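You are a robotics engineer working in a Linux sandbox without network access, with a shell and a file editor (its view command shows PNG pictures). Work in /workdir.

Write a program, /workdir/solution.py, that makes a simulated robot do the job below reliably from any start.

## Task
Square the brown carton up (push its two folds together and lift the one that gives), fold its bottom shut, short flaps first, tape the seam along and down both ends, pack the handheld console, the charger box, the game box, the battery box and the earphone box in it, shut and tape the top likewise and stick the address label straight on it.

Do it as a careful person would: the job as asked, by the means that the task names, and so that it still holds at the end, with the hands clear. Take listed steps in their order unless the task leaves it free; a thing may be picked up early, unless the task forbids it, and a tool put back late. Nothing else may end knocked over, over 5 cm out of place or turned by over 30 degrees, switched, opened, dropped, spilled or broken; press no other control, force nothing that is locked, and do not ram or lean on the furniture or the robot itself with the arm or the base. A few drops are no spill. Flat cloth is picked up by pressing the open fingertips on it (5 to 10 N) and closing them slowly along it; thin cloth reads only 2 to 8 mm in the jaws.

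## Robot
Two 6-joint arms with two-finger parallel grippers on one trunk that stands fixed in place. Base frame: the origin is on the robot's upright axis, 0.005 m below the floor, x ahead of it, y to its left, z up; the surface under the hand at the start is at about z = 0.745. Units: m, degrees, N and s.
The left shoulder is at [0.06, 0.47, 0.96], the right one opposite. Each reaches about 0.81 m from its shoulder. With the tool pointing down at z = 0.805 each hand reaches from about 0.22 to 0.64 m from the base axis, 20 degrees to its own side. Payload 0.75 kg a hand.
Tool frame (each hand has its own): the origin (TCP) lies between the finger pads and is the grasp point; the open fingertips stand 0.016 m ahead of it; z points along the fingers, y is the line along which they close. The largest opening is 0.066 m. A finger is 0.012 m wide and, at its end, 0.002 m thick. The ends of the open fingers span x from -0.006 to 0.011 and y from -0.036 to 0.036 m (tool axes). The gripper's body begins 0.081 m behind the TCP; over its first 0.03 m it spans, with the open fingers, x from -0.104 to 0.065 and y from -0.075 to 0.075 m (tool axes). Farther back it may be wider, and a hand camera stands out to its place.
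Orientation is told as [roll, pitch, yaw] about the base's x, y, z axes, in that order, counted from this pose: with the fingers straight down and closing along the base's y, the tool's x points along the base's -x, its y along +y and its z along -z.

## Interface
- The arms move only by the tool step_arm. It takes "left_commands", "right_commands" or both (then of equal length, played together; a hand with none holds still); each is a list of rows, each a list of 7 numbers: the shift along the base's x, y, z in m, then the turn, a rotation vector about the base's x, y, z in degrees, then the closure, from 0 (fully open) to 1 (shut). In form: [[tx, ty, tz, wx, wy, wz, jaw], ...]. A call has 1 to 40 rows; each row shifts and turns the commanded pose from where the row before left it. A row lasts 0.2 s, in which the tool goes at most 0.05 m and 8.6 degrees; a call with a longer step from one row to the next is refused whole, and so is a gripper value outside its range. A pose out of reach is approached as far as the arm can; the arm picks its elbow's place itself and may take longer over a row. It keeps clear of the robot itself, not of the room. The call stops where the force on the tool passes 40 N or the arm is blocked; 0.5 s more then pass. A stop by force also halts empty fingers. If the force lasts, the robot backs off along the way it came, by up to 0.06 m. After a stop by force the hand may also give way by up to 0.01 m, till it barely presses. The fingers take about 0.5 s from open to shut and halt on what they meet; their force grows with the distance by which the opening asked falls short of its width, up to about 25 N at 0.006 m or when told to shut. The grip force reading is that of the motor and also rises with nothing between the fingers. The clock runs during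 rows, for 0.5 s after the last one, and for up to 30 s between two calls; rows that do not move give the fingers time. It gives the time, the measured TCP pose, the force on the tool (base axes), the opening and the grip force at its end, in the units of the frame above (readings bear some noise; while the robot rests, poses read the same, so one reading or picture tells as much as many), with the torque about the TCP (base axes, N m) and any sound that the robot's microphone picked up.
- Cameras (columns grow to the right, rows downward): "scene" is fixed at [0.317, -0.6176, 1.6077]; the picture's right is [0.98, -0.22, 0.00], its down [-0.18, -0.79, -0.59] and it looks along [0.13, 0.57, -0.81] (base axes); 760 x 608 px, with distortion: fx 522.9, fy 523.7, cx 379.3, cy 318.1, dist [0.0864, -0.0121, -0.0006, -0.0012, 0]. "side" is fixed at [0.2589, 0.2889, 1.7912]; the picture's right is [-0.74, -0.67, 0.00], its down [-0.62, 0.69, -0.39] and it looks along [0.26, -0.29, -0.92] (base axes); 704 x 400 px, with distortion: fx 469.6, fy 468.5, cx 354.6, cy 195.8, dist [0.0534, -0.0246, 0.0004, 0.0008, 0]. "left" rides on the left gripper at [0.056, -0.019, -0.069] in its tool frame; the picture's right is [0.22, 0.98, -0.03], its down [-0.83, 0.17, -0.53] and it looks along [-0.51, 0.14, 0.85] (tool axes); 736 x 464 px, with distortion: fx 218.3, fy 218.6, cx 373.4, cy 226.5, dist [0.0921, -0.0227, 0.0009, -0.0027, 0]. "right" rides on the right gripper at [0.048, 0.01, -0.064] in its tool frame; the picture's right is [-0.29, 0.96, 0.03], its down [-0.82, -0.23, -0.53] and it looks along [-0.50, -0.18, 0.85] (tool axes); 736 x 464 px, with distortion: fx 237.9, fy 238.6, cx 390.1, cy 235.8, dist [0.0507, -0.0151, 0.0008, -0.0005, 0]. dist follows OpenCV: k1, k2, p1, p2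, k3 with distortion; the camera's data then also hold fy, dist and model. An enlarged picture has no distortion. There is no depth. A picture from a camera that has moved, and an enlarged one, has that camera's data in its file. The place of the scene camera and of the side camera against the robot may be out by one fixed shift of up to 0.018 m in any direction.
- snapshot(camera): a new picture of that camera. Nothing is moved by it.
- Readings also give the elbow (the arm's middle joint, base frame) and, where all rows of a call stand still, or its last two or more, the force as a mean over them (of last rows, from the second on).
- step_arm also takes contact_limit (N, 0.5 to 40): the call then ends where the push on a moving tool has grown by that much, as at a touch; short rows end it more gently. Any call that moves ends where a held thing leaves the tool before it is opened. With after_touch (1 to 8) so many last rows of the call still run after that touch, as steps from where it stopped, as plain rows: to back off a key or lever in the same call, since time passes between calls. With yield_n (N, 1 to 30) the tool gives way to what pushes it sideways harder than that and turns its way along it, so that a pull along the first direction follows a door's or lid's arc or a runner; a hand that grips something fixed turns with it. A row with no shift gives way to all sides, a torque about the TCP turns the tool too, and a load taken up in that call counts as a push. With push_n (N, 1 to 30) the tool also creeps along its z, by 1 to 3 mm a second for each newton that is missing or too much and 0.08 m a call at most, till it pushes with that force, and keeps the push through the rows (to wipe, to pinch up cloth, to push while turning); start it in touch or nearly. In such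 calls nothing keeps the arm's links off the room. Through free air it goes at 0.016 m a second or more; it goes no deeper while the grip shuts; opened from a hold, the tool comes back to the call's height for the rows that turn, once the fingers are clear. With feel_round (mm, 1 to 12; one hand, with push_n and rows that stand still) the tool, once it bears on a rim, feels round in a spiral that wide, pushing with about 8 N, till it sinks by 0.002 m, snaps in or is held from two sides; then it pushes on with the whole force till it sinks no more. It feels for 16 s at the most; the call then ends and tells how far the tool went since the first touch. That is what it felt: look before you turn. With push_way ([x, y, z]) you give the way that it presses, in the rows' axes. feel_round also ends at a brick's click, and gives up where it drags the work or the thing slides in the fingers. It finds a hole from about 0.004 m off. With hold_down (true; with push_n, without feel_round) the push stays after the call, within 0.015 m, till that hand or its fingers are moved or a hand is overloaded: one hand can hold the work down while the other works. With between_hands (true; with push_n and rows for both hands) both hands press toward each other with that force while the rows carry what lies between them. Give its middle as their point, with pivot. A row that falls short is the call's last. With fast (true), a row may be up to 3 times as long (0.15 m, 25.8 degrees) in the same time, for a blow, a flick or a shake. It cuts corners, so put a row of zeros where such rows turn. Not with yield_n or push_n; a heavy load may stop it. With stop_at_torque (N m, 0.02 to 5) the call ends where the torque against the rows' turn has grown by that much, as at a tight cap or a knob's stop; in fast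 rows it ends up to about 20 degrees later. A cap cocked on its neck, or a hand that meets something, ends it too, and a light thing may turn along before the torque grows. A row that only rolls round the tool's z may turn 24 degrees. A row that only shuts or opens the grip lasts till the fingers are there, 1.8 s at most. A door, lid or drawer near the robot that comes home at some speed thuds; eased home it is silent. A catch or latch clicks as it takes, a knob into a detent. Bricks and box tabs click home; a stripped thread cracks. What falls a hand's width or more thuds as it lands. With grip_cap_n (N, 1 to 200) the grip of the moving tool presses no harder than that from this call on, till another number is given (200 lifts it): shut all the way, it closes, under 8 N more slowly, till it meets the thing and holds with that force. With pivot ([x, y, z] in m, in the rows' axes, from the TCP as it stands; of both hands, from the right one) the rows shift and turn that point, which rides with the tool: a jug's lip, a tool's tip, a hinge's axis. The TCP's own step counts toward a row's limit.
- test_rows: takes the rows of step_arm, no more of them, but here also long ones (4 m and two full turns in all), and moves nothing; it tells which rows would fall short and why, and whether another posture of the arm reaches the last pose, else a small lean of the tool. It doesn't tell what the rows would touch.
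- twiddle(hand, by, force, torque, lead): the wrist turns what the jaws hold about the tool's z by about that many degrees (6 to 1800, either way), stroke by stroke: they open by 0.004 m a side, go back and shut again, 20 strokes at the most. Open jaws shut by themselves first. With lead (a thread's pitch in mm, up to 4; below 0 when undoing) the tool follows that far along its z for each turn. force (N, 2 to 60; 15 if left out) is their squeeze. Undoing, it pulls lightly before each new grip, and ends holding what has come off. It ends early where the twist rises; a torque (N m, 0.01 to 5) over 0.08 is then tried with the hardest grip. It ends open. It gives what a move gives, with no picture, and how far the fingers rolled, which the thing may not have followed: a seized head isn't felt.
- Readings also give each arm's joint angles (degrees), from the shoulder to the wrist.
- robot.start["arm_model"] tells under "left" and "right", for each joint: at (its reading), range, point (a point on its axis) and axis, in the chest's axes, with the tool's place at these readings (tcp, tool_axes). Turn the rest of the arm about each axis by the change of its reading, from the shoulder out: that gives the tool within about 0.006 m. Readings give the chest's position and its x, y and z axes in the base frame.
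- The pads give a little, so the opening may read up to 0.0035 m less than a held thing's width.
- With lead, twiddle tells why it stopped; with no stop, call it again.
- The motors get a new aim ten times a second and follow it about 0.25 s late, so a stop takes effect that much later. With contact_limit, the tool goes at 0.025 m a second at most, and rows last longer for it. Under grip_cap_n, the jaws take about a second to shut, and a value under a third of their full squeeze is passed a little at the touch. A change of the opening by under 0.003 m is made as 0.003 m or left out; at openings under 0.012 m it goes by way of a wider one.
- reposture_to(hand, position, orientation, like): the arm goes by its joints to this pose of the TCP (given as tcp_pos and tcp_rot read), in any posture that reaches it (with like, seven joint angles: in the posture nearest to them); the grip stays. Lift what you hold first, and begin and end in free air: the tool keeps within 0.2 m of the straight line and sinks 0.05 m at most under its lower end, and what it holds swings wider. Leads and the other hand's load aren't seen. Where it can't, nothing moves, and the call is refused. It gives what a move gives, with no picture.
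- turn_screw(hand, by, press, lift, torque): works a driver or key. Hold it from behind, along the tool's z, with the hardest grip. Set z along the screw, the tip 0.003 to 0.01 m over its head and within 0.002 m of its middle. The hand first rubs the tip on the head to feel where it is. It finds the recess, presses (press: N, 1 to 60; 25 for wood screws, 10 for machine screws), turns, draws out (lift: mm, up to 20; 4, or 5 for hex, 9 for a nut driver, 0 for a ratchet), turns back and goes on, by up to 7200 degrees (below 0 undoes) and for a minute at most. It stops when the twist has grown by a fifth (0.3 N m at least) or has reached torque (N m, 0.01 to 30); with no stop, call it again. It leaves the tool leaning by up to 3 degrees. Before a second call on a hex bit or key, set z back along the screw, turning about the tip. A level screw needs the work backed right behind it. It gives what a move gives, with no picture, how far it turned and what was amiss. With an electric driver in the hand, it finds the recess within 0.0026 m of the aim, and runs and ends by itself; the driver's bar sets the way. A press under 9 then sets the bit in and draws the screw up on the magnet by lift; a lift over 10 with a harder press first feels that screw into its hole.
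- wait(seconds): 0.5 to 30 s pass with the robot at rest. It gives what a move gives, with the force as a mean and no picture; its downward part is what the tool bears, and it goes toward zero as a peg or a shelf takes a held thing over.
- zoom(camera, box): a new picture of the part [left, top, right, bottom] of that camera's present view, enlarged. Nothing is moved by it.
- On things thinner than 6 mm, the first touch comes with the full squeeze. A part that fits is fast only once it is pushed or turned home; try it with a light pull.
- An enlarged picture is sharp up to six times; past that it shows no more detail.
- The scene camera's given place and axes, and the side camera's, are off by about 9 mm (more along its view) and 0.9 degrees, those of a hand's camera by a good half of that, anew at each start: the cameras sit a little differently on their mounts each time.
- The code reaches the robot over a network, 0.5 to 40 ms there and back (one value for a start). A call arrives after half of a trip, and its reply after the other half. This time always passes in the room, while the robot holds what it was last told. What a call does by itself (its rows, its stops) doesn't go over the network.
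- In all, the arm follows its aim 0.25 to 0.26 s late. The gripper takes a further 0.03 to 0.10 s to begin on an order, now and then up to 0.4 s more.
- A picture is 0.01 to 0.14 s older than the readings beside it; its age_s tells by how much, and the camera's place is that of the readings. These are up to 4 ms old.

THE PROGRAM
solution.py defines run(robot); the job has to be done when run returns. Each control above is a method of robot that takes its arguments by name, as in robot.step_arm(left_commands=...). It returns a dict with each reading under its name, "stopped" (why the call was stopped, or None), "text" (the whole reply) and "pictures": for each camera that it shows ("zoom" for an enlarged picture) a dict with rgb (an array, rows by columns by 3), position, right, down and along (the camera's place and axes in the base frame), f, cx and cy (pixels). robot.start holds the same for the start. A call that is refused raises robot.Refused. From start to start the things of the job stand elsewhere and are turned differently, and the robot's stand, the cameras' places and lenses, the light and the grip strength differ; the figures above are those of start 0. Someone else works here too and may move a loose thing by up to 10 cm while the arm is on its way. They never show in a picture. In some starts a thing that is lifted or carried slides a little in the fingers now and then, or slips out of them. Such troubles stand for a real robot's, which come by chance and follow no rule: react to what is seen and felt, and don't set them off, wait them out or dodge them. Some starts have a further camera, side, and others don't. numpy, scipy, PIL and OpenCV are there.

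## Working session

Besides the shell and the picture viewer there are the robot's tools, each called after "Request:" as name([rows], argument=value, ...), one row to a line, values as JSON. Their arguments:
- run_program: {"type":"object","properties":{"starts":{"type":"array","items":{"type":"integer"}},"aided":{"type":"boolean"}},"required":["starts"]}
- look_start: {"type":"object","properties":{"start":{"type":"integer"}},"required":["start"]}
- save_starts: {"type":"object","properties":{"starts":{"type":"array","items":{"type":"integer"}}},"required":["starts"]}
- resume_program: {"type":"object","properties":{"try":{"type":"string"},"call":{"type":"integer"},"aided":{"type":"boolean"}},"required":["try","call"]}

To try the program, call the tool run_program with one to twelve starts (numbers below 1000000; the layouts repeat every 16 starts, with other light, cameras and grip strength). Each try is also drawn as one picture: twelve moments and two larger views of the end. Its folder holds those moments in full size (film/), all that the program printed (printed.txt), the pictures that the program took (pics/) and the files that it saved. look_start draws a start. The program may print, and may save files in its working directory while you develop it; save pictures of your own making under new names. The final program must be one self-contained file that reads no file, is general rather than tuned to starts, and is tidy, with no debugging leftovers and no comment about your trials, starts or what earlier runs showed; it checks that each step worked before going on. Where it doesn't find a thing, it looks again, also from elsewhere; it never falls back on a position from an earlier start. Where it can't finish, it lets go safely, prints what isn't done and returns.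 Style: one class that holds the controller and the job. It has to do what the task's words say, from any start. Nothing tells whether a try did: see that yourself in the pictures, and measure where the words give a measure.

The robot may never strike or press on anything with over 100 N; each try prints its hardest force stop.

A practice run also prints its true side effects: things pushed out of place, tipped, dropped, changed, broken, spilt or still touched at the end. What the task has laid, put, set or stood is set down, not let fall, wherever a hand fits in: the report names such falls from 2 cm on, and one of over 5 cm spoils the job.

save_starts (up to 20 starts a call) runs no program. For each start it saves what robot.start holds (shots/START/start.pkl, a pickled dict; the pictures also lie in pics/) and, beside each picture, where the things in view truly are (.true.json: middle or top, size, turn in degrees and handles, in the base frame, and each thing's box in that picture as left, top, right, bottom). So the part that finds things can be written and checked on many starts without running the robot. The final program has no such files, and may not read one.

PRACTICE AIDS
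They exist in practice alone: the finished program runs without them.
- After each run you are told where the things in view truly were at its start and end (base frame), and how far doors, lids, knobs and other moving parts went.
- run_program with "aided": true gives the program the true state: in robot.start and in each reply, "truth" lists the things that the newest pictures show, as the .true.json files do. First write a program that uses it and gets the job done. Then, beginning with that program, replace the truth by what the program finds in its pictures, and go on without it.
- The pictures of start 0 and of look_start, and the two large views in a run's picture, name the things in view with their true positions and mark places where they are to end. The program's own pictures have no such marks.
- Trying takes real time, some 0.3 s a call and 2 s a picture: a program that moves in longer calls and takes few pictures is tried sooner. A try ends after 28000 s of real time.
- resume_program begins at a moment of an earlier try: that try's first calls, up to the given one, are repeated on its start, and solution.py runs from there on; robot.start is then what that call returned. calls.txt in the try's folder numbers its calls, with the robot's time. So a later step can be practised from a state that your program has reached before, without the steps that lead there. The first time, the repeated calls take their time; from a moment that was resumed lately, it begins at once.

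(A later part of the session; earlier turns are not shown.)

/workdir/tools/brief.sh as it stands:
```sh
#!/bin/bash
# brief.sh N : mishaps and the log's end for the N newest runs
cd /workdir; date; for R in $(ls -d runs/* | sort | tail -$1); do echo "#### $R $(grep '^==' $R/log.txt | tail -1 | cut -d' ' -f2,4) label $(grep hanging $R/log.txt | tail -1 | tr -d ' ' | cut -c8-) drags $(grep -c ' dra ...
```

Request:
run_program(starts=[0,3,10,11,14,15], aided=true)

```text
start 0: the program ran to its end; ended at 1101 s after 635 calls; force stops 0; side effects: none; picture: runs/095_start0/film.png
truly, at the start (base frame, m): brown carton middle [0.402, 0.073, 0.747], turned -82.0 degrees; handheld console middle [0.537, 0.358, 0.763], turned -112.0 degrees; brown carton inside top [0.358, 0.066, 0.824], turned -82.0 degrees; charger box middle [0.614, 0.282, 0.771], turned 17.0 degrees; game box middle [0.645, 0.417, 0.763], turned -106.0 degrees; battery box middle [0.71, 0.265, 0.764], turned -159.0 degrees; earphone box middle [0.721, 0.377, 0.767], turned 164.0 degrees; address label middle [0.314, -0.424, 0.828], turned -101.0 degrees; brown carton back bottom flap middle [0.334, -0.088, 0.756], turned to 0.0 degrees (shut 90.0, open 0.0); brown carton back wall middle [0.422, -0.076, 0.756], turned to 178.0 degrees (shut 90.0, open 0.0); brown carton front bottom flap middle [0.314, 0.06, 0.747], turned to 0.0 degrees (shut 90.0, open 0.0); brown carton right bottom flap middle [0.343, -0.122, 0.75], turned to -0.0 degrees (shut 90.0, open 0.0); brown carton right wall middle [0.427, -0.111, 0.75], turned to 2.0 degrees (shut 90.0, open 0.0); brown carton left bottom flap middle [0.313, 0.096, 0.754], turned to 0.0 degrees (shut 90.0, open 0.0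); brown carton left wall middle [0.397, 0.107, 0.754], turned to 2.0 degrees (shut 90.0, open 0.0); brown carton back top flap middle [0.51, -0.064, 0.756], turned to 0.0 degrees (shut 90.0, open 0.0)
truly, at the end (base frame, m): brown carton middle [0.516, 0.044, 0.798], turned -66.0 degrees; handheld console middle [0.416, 0.075, 0.762], turned -156.0 degrees; brown carton inside top [0.446, 0.013, 0.753], turned -66.0 degrees; charger box middle [0.418, -0.003, 0.766], turned 24.0 degrees; game box middle [0.493, -0.044, 0.762], turned 23.0 degrees; battery box middle [0.482, 0.028, 0.759], turned -156.0 degrees; earphone box middle [0.482, 0.028, 0.783], turned -156.0 degrees; address label middle [0.42, 0.003, 0.85], turned -155.0 degrees; brown carton left top flap middle [0.416, 0.08, 0.844], turned to 90.0 degrees (shut 90.0, open 0.0); brown carton back top flap middle [0.411, -0.003, 0.848], turned to 90.3 degrees (shut 90.0, open 0.0); brown carton front top flap middle [0.481, 0.029, 0.848], turned to 90.2 degrees (shut 90.0, open 0.0); brown carton left wall middle [0.4, 0.115, 0.798], turned to 89.7 degrees (shut 90.0, open 0.0); brown carton back wall middle [0.376, -0.019, 0.798], turned to 90.3 degrees (shut 90.0, open 0.0); brown carton left bottom flap middle [0.416, 0.08, 0.751], turned to 89.7 degrees (shut 90.0, open 0.0); brown carton right top flap middle [0.476, -0.055, 0.844], turned to 90.0 degrees (shut 90.0, open 0.0); brown carton back bottom flap middle [0.411, -0.003, 0.747], turned to 90.0 degrees (shut 90.0, open 0.0)
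truly, parts that move: brown carton back bottom flap turns from 90 (shut) to 0 (open) degrees: 0 at the start, -2.6 to 90.3 on the way, 90 at the end; brown carton back wall turns from 90 (shut) to 0 (open) degrees: 178 at the start, 45 to 178 on the way, 90.3 at the end; brown carton front bottom flap turns from 90 (shut) to 0 (open) degrees: 0 at the start, -0.8 to 90.3 on the way, 90 at the end; brown carton right bottom flap turns from 90 (shut) to 0 (open) degrees: -0 at the start, -0 to 140.5 on the way, 89.7 at the end; brown carton right wall turns from 90 (shut) to 0 (open) degrees: 2 at the start, 2 to 135 on the way, 89.7 at the end; brown carton left bottom flap turns from 90 (shut) to 0 (open) degrees: 0 at the start, 0 to 140.6 on the way, 89.7 at the end; brown carton left wall turns from 90 (shut) to 0 (open) degrees: 2 at the start, 2 to 90.9 on the way, 89.7 at the end; brown carton back top flap turns from 90 (shut) to 0 (open) degrees: 0 at the start, -101.8 to 90.3 on the way, 90.3 at the end

start 3: the program ran to its end; ended at 987 s after 580 calls; force stops 0; side effects: none; picture: runs/095_start3/film.png
truly, at the start (base frame, m): brown carton middle [0.487, 0.044, 0.751], turned -101.0 degrees; handheld console middle [0.553, 0.242, 0.767], turned 154.0 degrees; brown carton inside top [0.444, 0.053, 0.827], turned -101.0 degrees; charger box middle [0.659, 0.319, 0.773], turned -67.0 degrees; game box middle [0.548, 0.349, 0.766], turned -35.0 degrees; battery box middle [0.68, 0.433, 0.767], turned 139.0 degrees; earphone box middle [0.575, 0.471, 0.769], turned -85.0 degrees; address label middle [0.291, -0.361, 0.832], turned -104.0 degrees; brown carton back bottom flap middle [0.371, -0.086, 0.76], turned to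 0.0 degrees (shut 90.0, open 0.0); black job board middle [0.594, 0.367, 0.753], turned -24.0 degrees; brown carton right bottom flap middle [0.368, -0.121, 0.753], turned to -0.0 degrees (shut 90.0, open 0.0); brown carton back wall middle [0.458, -0.103, 0.76], turned to 178.0 degrees (shut 90.0, open 0.0); brown carton front bottom flap middle [0.4, 0.061, 0.751], turned to 0.0 degrees (shut 90.0, open 0.0); brown carton left bottom flap middle [0.411, 0.095, 0.757], turned to 0.0 degrees (shut 90.0, open 0.0); red tape gun middle [0.376, -0.261, 0.786], turned -14.0 degrees; brown carton left wall middle [0.494, 0.078, 0.757], turned to 2.0 degrees (shut 90.0, open 0.0)
truly, at the end (base frame, m): brown carton middle [0.505, 0.037, 0.801], turned -68.0 degrees; handheld console middle [0.411, 0.071, 0.766], turned -159.0 degrees; brown carton inside top [0.434, 0.007, 0.757], turned -68.0 degrees; charger box middle [0.407, -0.006, 0.769], turned 23.0 degrees; game box middle [0.482, -0.048, 0.765], turned 20.0 degrees; battery box middle [0.47, 0.023, 0.762], turned -159.0 degrees; earphone box middle [0.469, 0.022, 0.784], turned -68.0 degrees; address label middle [0.408, 0.0, 0.854], turned -158.0 degrees; brown carton left top flap middle [0.406, 0.075, 0.848], turned to 90.0 degrees (shut 90.0, open 0.0); brown carton left wall middle [0.391, 0.111, 0.801], turned to 89.7 degrees (shut 90.0, open 0.0); brown carton back top flap middle [0.399, -0.008, 0.852], turned to 90.3 degrees (shut 90.0, open 0.0); brown carton front top flap middle [0.47, 0.022, 0.852], turned to 90.2 degrees (shut 90.0, open 0.0); brown carton left bottom flap middle [0.406, 0.075, 0.754], turned to 89.7 degrees (shut 90.0, open 0.0); brown carton back wall middle [0.363, -0.022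, 0.801], turned to 90.3 degrees (shut 90.0, open 0.0); label feeder middle [0.316, -0.367, 0.794], turned -104.0 degrees; brown carton right top flap middle [0.462, -0.061, 0.848], turned to 90.0 degrees (shut 90.0, open 0.0)
truly, parts that move: brown carton back bottom flap turns from 90 (shut) to 0 (open) degrees: 0 at the start, -2.5 to 90.3 on the way, 90 at the end; brown carton right bottom flap turns from 90 (shut) to 0 (open) degrees: -0 at the start, -0.1 to 140.4 on the way, 89.7 at the end; brown carton back wall turns from 90 (shut) to 0 (open) degrees: 178 at the start, 45 to 178 on the way, 90.3 at the end; brown carton front bottom flap turns from 90 (shut) to 0 (open) degrees: 0 at the start, -1.5 to 90.3 on the way, 90 at the end; brown carton left bottom flap turns from 90 (shut) to 0 (open) degrees: 0 at the start, 0 to 141.5 on the way, 89.7 at the end; brown carton left wall turns from 90 (shut) to 0 (open) degrees: 2 at the start, 2 to 89.8 on the way, 89.7 at the end; brown carton back top flap turns from 90 (shut) to 0 (open) degrees: 0 at the start, -105.8 to 90.3 on the way, 90.3 at the end; brown carton left top flap turns from 90 (shut) to 0 (open) degrees: 0 at the start, 0 to 141.2 on the way, 90 at the end

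start 10: the program ran to its end; ended at 595 s after 333 calls; force stops 0; side effects: none; picture: runs/095_start10/film.png
truly, at the start (base frame, m): handheld console middle [0.703, 0.54, 0.754], turned -83.0 degrees; brown carton inside top [0.438, 0.246, 0.815], turned -99.0 degrees; charger box middle [0.607, 0.56, 0.762], turned -162.0 degrees; game box middle [0.619, 0.462, 0.754], turned -46.0 degrees; battery box middle [0.524, 0.571, 0.755], turned 179.0 degrees; earphone box middle [0.496, 0.478, 0.758], turned 45.0 degrees; address label middle [0.409, -0.38, 0.82], turned -86.0 degrees; brown carton back bottom flap middle [0.372, 0.105, 0.748], turned to 0.0 degrees (shut 90.0, open 0.0); brown carton back wall middle [0.46, 0.092, 0.748], turned to 178.0 degrees (shut 90.0, open 0.0); brown carton front bottom flap middle [0.394, 0.253, 0.738], turned to 0.0 degrees (shut 90.0, open 0.0); brown carton back top flap middle [0.548, 0.078, 0.748], turned to 0.0 degrees (shut 90.0, open 0.0); brown carton left bottom flap middle [0.403, 0.287, 0.745], turned to 0.0 degrees (shut 90.0, open 0.0); brown carton left wall middle [0.487, 0.275, 0.745], turned to 2.0 degrees (shut 90.0, open 0.0); black job board middle [0.587, 0.506, 0.741], turned 84.0 degrees; red tape gun middle [0.466, -0.253, 0.774], turned 14.0 degrees; brown carton front top flap middle [0.57, 0.227, 0.738], turned to 0.0 degrees (shut 90.0, open 0.0)
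truly, at the end (base frame, m): brown carton middle [0.34, -0.104, 0.863], turned -37.0 degrees; handheld console middle [0.703, 0.54, 0.754], turned -83.0 degrees; brown carton inside top [0.387, -0.043, 0.908], turned -37.0 degrees; charger box middle [0.607, 0.56, 0.762], turned -162.0 degrees; game box middle [0.619, 0.462, 0.754], turned -46.0 degrees; battery box middle [0.524, 0.571, 0.755], turned 179.0 degrees; earphone box middle [0.496, 0.478, 0.758], turned 45.0 degrees; address label middle [0.409, -0.381, 0.82], turned -86.0 degrees; brown carton right bottom flap middle [0.447, -0.088, 0.91], turned to 90.0 degrees (shut 90.0, open 0.0); brown carton right wall middle [0.477, -0.112, 0.863], turned to 88.6 degrees (shut 90.0, open 0.0); brown carton left bottom flap middle [0.329, 0.0, 0.91], turned to 90.0 degrees (shut 90.0, open 0.0); brown carton front bottom flap middle [0.363, -0.074, 0.914], turned to 90.3 degrees (shut 90.0, open 0.0); brown carton left wall middle [0.299, 0.024, 0.863], turned to 88.6 degrees (shut 90.0, open 0.0); brown carton back bottom flap middle [0.413, -0.014, 0.914], turned to 90.3 degrees (shut 90.0, open 0.0); red tape gun middle [0.479, -0.25, 0.774], turned 4.0 degrees; brown carton right top flap middle [0.477, -0.112, 0.778], turned to 0.0 degrees (shut 90.0, open 0.0)
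truly, parts that move: brown carton back bottom flap turns from 90 (shut) to 0 (open) degrees: 0 at the start, -2.5 to 90.3 on the way, 90.3 at the end; brown carton back wall turns from 90 (shut) to 0 (open) degrees: 178 at the start, 45 to 178 on the way, 91.4 at the end; brown carton front bottom flap turns from 90 (shut) to 0 (open) degrees: 0 at the start, 0 to 90.3 on the way, 90.3 at the end; brown carton back top flap turns from 90 (shut) to 0 (open) degrees: 0 at the start, -0.2 to 1.5 on the way, 0.5 at the end; brown carton left bottom flap turns from 90 (shut) to 0 (open) degrees: 0 at the start, 0 to 141.2 on the way, 90 at the end; brown carton left wall turns from 90 (shut) to 0 (open) degrees: 2 at the start, 2 to 89.9 on the way, 88.6 at the end; brown carton front top flap turns from 90 (shut) to 0 (open) degrees: 0 at the start, 0 to 1.9 on the way, 1.3 at the end; brown carton left top flap turns from 90 (shut) to 0 (open) degrees: 0 at the start, 0 to 0 on the way, 0 at the end

start 11: the program ran to its end; ended at 966 s after 558 calls; force stops 0; side effects: none; picture: runs/095_start11/film.png
truly, at the start (base frame, m): brown carton middle [0.381, 0.1, 0.736], turned -90.0 degrees; handheld console middle [0.709, 0.311, 0.752], turned -112.0 degrees; brown carton inside top [0.336, 0.1, 0.813], turned -90.0 degrees; charger box middle [0.627, 0.412, 0.758], turned 138.0 degrees; game box middle [0.57, 0.315, 0.751], turned 171.0 degrees; battery box middle [0.541, 0.457, 0.752], turned 17.0 degrees; earphone box middle [0.489, 0.376, 0.755], turned -109.0 degrees; address label middle [0.339, -0.36, 0.818], turned -92.0 degrees; brown carton back wall middle [0.38, -0.05, 0.745], turned to 178.0 degrees (shut 90.0, open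 0.0); brown carton back bottom flap middle [0.291, -0.05, 0.745], turned to 0.0 degrees (shut 90.0, open 0.0); brown carton right wall middle [0.379, -0.085, 0.739], turned to 2.0 degrees (shut 90.0, open 0.0); brown carton right bottom flap middle [0.295, -0.085, 0.739], turned to -0.0 degrees (shut 90.0, open 0.0); brown carton back top flap middle [0.469, -0.051, 0.745], turned to 0.0 degrees (shut 90.0, open 0.0); brown carton front bottom flap middle [0.292, 0.1, 0.736], turned to 0.0 degrees (shut 90.0, open 0.0); brown carton left wall middle [0.381, 0.135, 0.743], turned to 2.0 degrees (shut 90.0, open 0.0); red tape gun middle [0.402, -0.244, 0.771], turned -2.0 degrees
truly, at the end (base frame, m): brown carton middle [0.512, 0.039, 0.787], turned -68.0 degrees; handheld console middle [0.414, 0.077, 0.751], turned -158.0 degrees; brown carton inside top [0.44, 0.01, 0.742], turned -68.0 degrees; charger box middle [0.415, -0.005, 0.754], turned -158.0 degrees; game box middle [0.489, -0.048, 0.75], turned -160.0 degrees; battery box middle [0.477, 0.024, 0.747], turned 22.0 degrees; earphone box middle [0.478, 0.022, 0.769], turned -68.0 degrees; address label middle [0.415, 0.003, 0.839], turned -158.0 degrees; brown carton left top flap middle [0.413, 0.078, 0.834], turned to 90.0 degrees (shut 90.0, open 0.0); brown carton left wall middle [0.398, 0.113, 0.787], turned to 89.5 degrees (shut 90.0, open 0.0); brown carton back top flap middle [0.405, -0.006, 0.837], turned to 90.3 degrees (shut 90.0, open 0.0); brown carton front top flap middle [0.476, 0.025, 0.837], turned to 90.2 degrees (shut 90.0, open 0.0); brown carton back wall middle [0.37, -0.02, 0.787], turned to 90.5 degrees (shut 90.0, open 0.0); brown carton left bottom flap middle [0.413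, 0.078, 0.74], turned to 89.7 degrees (shut 90.0, open 0.0); brown carton right top flap middle [0.468, -0.059, 0.834], turned to 90.0 degrees (shut 90.0, open 0.0); label feeder middle [0.364, -0.362, 0.78], turned -91.0 degrees
truly, parts that move: brown carton back wall turns from 90 (shut) to 0 (open) degrees: 178 at the start, 45 to 178 on the way, 90.5 at the end; brown carton back bottom flap turns from 90 (shut) to 0 (open) degrees: 0 at the start, -2.4 to 90.3 on the way, 90 at the end; brown carton right wall turns from 90 (shut) to 0 (open) degrees: 2 at the start, 2 to 135 on the way, 89.5 at the end; brown carton right bottom flap turns from 90 (shut) to 0 (open) degrees: -0 at the start, -0 to 141 on the way, 89.7 at the end; brown carton back top flap turns from 90 (shut) to 0 (open) degrees: 0 at the start, -108.9 to 90.3 on the way, 90.3 at the end; brown carton front bottom flap turns from 90 (shut) to 0 (open) degrees: 0 at the start, 0 to 90.3 on the way, 90 at the end; brown carton left wall turns from 90 (shut) to 0 (open) degrees: 2 at the start, 2 to 89.7 on the way, 89.5 at the end; brown carton left bottom flap turns from 90 (shut) to 0 (open) degrees: 0 at the start, 0 to 141.3 on the way, 89.7 at the end

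start 14: the program ran to its end; ended at 563 s after 314 calls; force stops 0; side effects: none; picture: runs/095_start14/film.png
truly, at the start (base frame, m): brown carton middle [0.462, 0.116, 0.737], turned -96.0 degrees; handheld console middle [0.514, 0.419, 0.753], turned -110.0 degrees; brown carton inside top [0.418, 0.121, 0.814], turned -96.0 degrees; charger box middle [0.588, 0.404, 0.762], turned 67.0 degrees; game box middle [0.607, 0.512, 0.753], turned 5.0 degrees; battery box middle [0.705, 0.376, 0.754], turned 57.0 degrees; earphone box middle [0.705, 0.504, 0.758], turned 64.0 degrees; address label middle [0.341, -0.365, 0.819], turned -101.0 degrees; brown carton back bottom flap middle [0.358, -0.023, 0.746], turned to 0.0 degrees (shut 90.0, open 0.0); brown carton right bottom flap middle [0.358, -0.059, 0.74], turned to -0.0 degrees (shut 90.0, open 0.0); brown carton back wall middle [0.446, -0.033, 0.746], turned to 178.0 degrees (shut 90.0, open 0.0); brown carton front bottom flap middle [0.374, 0.126, 0.737], turned to 0.0 degrees (shut 90.0, open 0.0); brown carton right wall middle [0.442, -0.068, 0.74], turned to 2.0 degrees (shut 90.0, open 0.0); brown carton left bottom flap middle [0.382, 0.16, 0.744], turned to 0.0 degrees (shut 90.0, open 0.0); brown carton left wall middle [0.466, 0.151, 0.744], turned to 2.0 degrees (shut 90.0, open 0.0); brown carton back top flap middle [0.534, -0.043, 0.746], turned to 0.0 degrees (shut 90.0, open 0.0)
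truly, at the end (base frame, m): brown carton middle [0.338, -0.099, 0.862], turned -35.0 degrees; handheld console middle [0.514, 0.419, 0.753], turned -110.0 degrees; brown carton inside top [0.382, -0.036, 0.907], turned -35.0 degrees; charger box middle [0.588, 0.404, 0.762], turned 67.0 degrees; game box middle [0.607, 0.512, 0.753], turned 5.0 degrees; battery box middle [0.705, 0.376, 0.754], turned 57.0 degrees; earphone box middle [0.705, 0.504, 0.758], turned 64.0 degrees; address label middle [0.341, -0.366, 0.819], turned -101.0 degrees; brown carton right bottom flap middle [0.444, -0.079, 0.909], turned to 90.0 degrees (shut 90.0, open 0.0); brown carton right wall middle [0.475, -0.101, 0.862], turned to 89.0 degrees (shut 90.0, open 0.0); brown carton left bottom flap middle [0.323, 0.005, 0.909], turned to 90.0 degrees (shut 90.0, open 0.0); brown carton front bottom flap middle [0.36, -0.067, 0.912], turned to 90.2 degrees (shut 90.0, open 0.0); brown carton left wall middle [0.292, 0.028, 0.862], turned to 89.0 degrees (shut 90.0, open 0.0); brown carton back bottom flap middle [0.407, -0.006, 0.912], turned to 90.3 degrees (shut 90.0, open 0.0); brown carton right top flap middle [0.475, -0.101, 0.777], turned to 0.0 degrees (shut 90.0, open 0.0); red tape gun middle [0.439, -0.262, 0.772], turned -8.0 degrees
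truly, parts that move: brown carton back bottom flap turns from 90 (shut) to 0 (open) degrees: 0 at the start, -2.5 to 90.3 on the way, 90.3 at the end; brown carton right bottom flap turns from 90 (shut) to 0 (open) degrees: -0 at the start, -0 to 140.4 on the way, 90 at the end; brown carton back wall turns from 90 (shut) to 0 (open) degrees: 178 at the start, 45 to 178 on the way, 91 at the end; brown carton front bottom flap turns from 90 (shut) to 0 (open) degrees: 0 at the start, 0 to 90.3 on the way, 90.2 at the end; brown carton right wall turns from 90 (shut) to 0 (open) degrees: 2 at the start, 2 to 135 on the way, 89 at the end; brown carton left bottom flap turns from 90 (shut) to 0 (open) degrees: 0 at the start, 0 to 141.2 on the way, 90 at the end; brown carton left wall turns from 90 (shut) to 0 (open) degrees: 2 at the start, 2 to 89.6 on the way, 89 at the end; brown carton back top flap turns from 90 (shut) to 0 (open) degrees: 0 at the start, -0.4 to 1.4 on the way, 0.2 at the end

start 15: the program ran to its end; ended at 585 s after 321 calls; force stops 0; side effects: none; picture: runs/095_start15/film.png
truly, at the start (base frame, m): brown carton middle [0.497, 0.157, 0.744], turned -90.0 degrees; handheld console middle [0.388, 0.399, 0.76], turned 83.0 degrees; brown carton inside top [0.453, 0.157, 0.821], turned -90.0 degrees; charger box middle [0.508, 0.376, 0.767], turned -102.0 degrees; game box middle [0.46, 0.48, 0.759], turned 156.0 degrees; battery box middle [0.622, 0.388, 0.76], turned 178.0 degrees; earphone box middle [0.575, 0.475, 0.763], turned -55.0 degrees; address label middle [0.415, -0.35, 0.826], turned -85.0 degrees; brown carton back bottom flap middle [0.408, 0.007, 0.753], turned to 0.0 degrees (shut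 90.0, open 0.0); brown carton right bottom flap middle [0.411, -0.028, 0.747], turned to -0.0 degrees (shut 90.0, open 0.0); brown carton back wall middle [0.496, 0.007, 0.753], turned to 178.0 degrees (shut 90.0, open 0.0); brown carton right wall middle [0.496, -0.028, 0.747], turned to 2.0 degrees (shut 90.0, open 0.0); brown carton front bottom flap middle [0.408, 0.157, 0.744], turned to 0.0 degrees (shut 90.0, open 0.0); brown carton left bottom flap middle [0.412, 0.192, 0.751], turned to 0.0 degrees (shut 90.0, open 0.0); red tape gun middle [0.463, -0.227, 0.779], turned 5.0 degrees; brown carton back top flap middle [0.585, 0.006, 0.753], turned to 0.0 degrees (shut 90.0, open 0.0)
truly, at the end (base frame, m): brown carton middle [0.315, -0.079, 0.869], turned -31.0 degrees; handheld console middle [0.388, 0.399, 0.76], turned 83.0 degrees; brown carton inside top [0.356, -0.014, 0.913], turned -31.0 degrees; charger box middle [0.508, 0.376, 0.767], turned -102.0 degrees; game box middle [0.46, 0.48, 0.759], turned 156.0 degrees; battery box middle [0.622, 0.388, 0.76], turned 178.0 degrees; earphone box middle [0.575, 0.475, 0.763], turned -55.0 degrees; address label middle [0.415, -0.35, 0.826], turned -85.0 degrees; brown carton right bottom flap middle [0.422, -0.052, 0.916], turned to 90.0 degrees (shut 90.0, open 0.0); brown carton right wall middle [0.453, -0.073, 0.869], turned to 87.7 degrees (shut 90.0, open 0.0); brown carton left bottom flap middle [0.294, 0.022, 0.916], turned to 90.0 degrees (shut 90.0, open 0.0); brown carton front bottom flap middle [0.335, -0.046, 0.919], turned to 90.3 degrees (shut 90.0, open 0.0); brown carton left wall middle [0.263, 0.044, 0.869], turned to 87.7 degrees (shut 90.0, open 0.0); brown carton back bottom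 flap middle [0.381, 0.016, 0.919], turned to 90.3 degrees (shut 90.0, open 0.0); brown carton right top flap middle [0.453, -0.074, 0.784], turned to 0.0 degrees (shut 90.0, open 0.0); red tape gun middle [0.49, -0.223, 0.779], turned 5.0 degrees
truly, parts that move: brown carton back bottom flap turns from 90 (shut) to 0 (open) degrees: 0 at the start, -2.2 to 90.3 on the way, 90.3 at the end; brown carton right bottom flap turns from 90 (shut) to 0 (open) degrees: -0 at the start, -0 to 141.2 on the way, 90 at the end; brown carton back wall turns from 90 (shut) to 0 (open) degrees: 178 at the start, 45 to 178 on the way, 92.3 at the end; brown carton right wall turns from 90 (shut) to 0 (open) degrees: 2 at the start, 2 to 135 on the way, 87.7 at the end; brown carton front bottom flap turns from 90 (shut) to 0 (open) degrees: 0 at the start, 0 to 90.3 on the way, 90.3 at the end; brown carton left bottom flap turns from 90 (shut) to 0 (open) degrees: 0 at the start, 0 to 141.5 on the way, 90 at the end; brown carton back top flap turns from 90 (shut) to 0 (open) degrees: 0 at the start, -0.4 to 0.8 on the way, 0.6 at the end; brown carton left wall turns from 90 (shut) to 0 (open) degrees: 2 at the start, 2 to 90.4 on the way, 87.7 at the end
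```

```bash
cd /workdir && tools/brief.sh 6
```

```text
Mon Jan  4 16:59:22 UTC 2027
#### runs/095_start0 end 635 label [0.7,2.5,0.1][2,5,1][0.56]#95 drags 2 tapes 2
splay !! 266 ['left hand out of reach, approached as far as the arm can: row 22 (row 22: the arm would meet the other arm; short by 0.006 m and 1.0 degrees)']
splay MISHAP 266 the arms were stopped: left hand out of reach, approached as far as the arm can: row 22 (row 22: the arm would meet the other arm; short by 0.006 m and 1
splay !! 278 ['left hand out of reach, approached as far as the arm can: row 22 (row 22: the arm would meet the other arm; short by 0.004 m and 1.0 degrees)']
splay MISHAP 278 the arms were stopped: left hand out of reach, approached as far as the arm can: row 22 (row 22: the arm would meet the other arm; short by 0.004 m and 1
#### runs/095_start10 tape1 151 label  drags 0 tapes 3
tape1 RuntimeError: the tape has gaps
#### runs/095_start11 end 558 label [1.2,5.4,-0.2][-1,7,0][0.59]#80 drags 1 tapes 2
#### runs/095_start14 tape1 144 label  drags 0 tapes 3
tape1 RuntimeError: the tape has gaps
#### runs/095_start15 tape1 151 label  drags 0 tapes 3
tape1 RuntimeError: the tape has gaps
#### runs/095_start3 end 580 label [0.4,4.9,0.4][-7,3,0][0.65]#86 drags 2 tapes 2
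```

```bash
cd /workdir && wc -l src/*.py && for s in 10 14 15 0 3 11; do echo == $s; grep -n '^  tape ' runs/095_start$s/log.txt; done
```

```text
  205 src/a2_sight.py
  248 src/a_head.py
  256 src/b_core.py
  159 src/c_see.py
  550 src/d_job.py
 1418 total
== 10
122:  tape False 8abcccdddddcccc...cba .........bccccc000... #23
166:  tape False 9abcccddddccccc...bba ........bbccccc000... #29
215:  tape False 89bcccddddccccc...cba .........bbcccc000... #36
== 14
106:  tape False 89abbbccbbbbbbb...bbb 89aabbbbbbccd..770... #21
155:  tape False 89abbcbcbbbbbab...baa 889aabbbbccdd..780... #28
199:  tape False 99abcccccbbbbab...bba 889aabbbbccdd..680... #34
== 15
111:  tape False cdeffffffffffff...fdd ddffffffffff...00a... #22
160:  tape False adeffffffffffff...edd deffffffffff...70a... #29
204:  tape False adeffffffffffff...fdd deffffffffff...70a... #35
== 0
117:  tape True abbcccdddcdddcd...a88 ..................... #28
357:  tape True abcccddddddccc8...765 ..................... #86
== 3
127:  tape True deeff.fffffffff...ccb .......cddddddd445... #24
347:  tape True deeff.ffffffff8...a97 .......ccdddddc655... #80
== 11
122:  tape True 899aaaaaaaaaaaa...998 977889aaaaaaa...35... #23
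332:  tape True 99aaaaaaaaaaaa8...876 87889aaaaaaaa...66... #74
```

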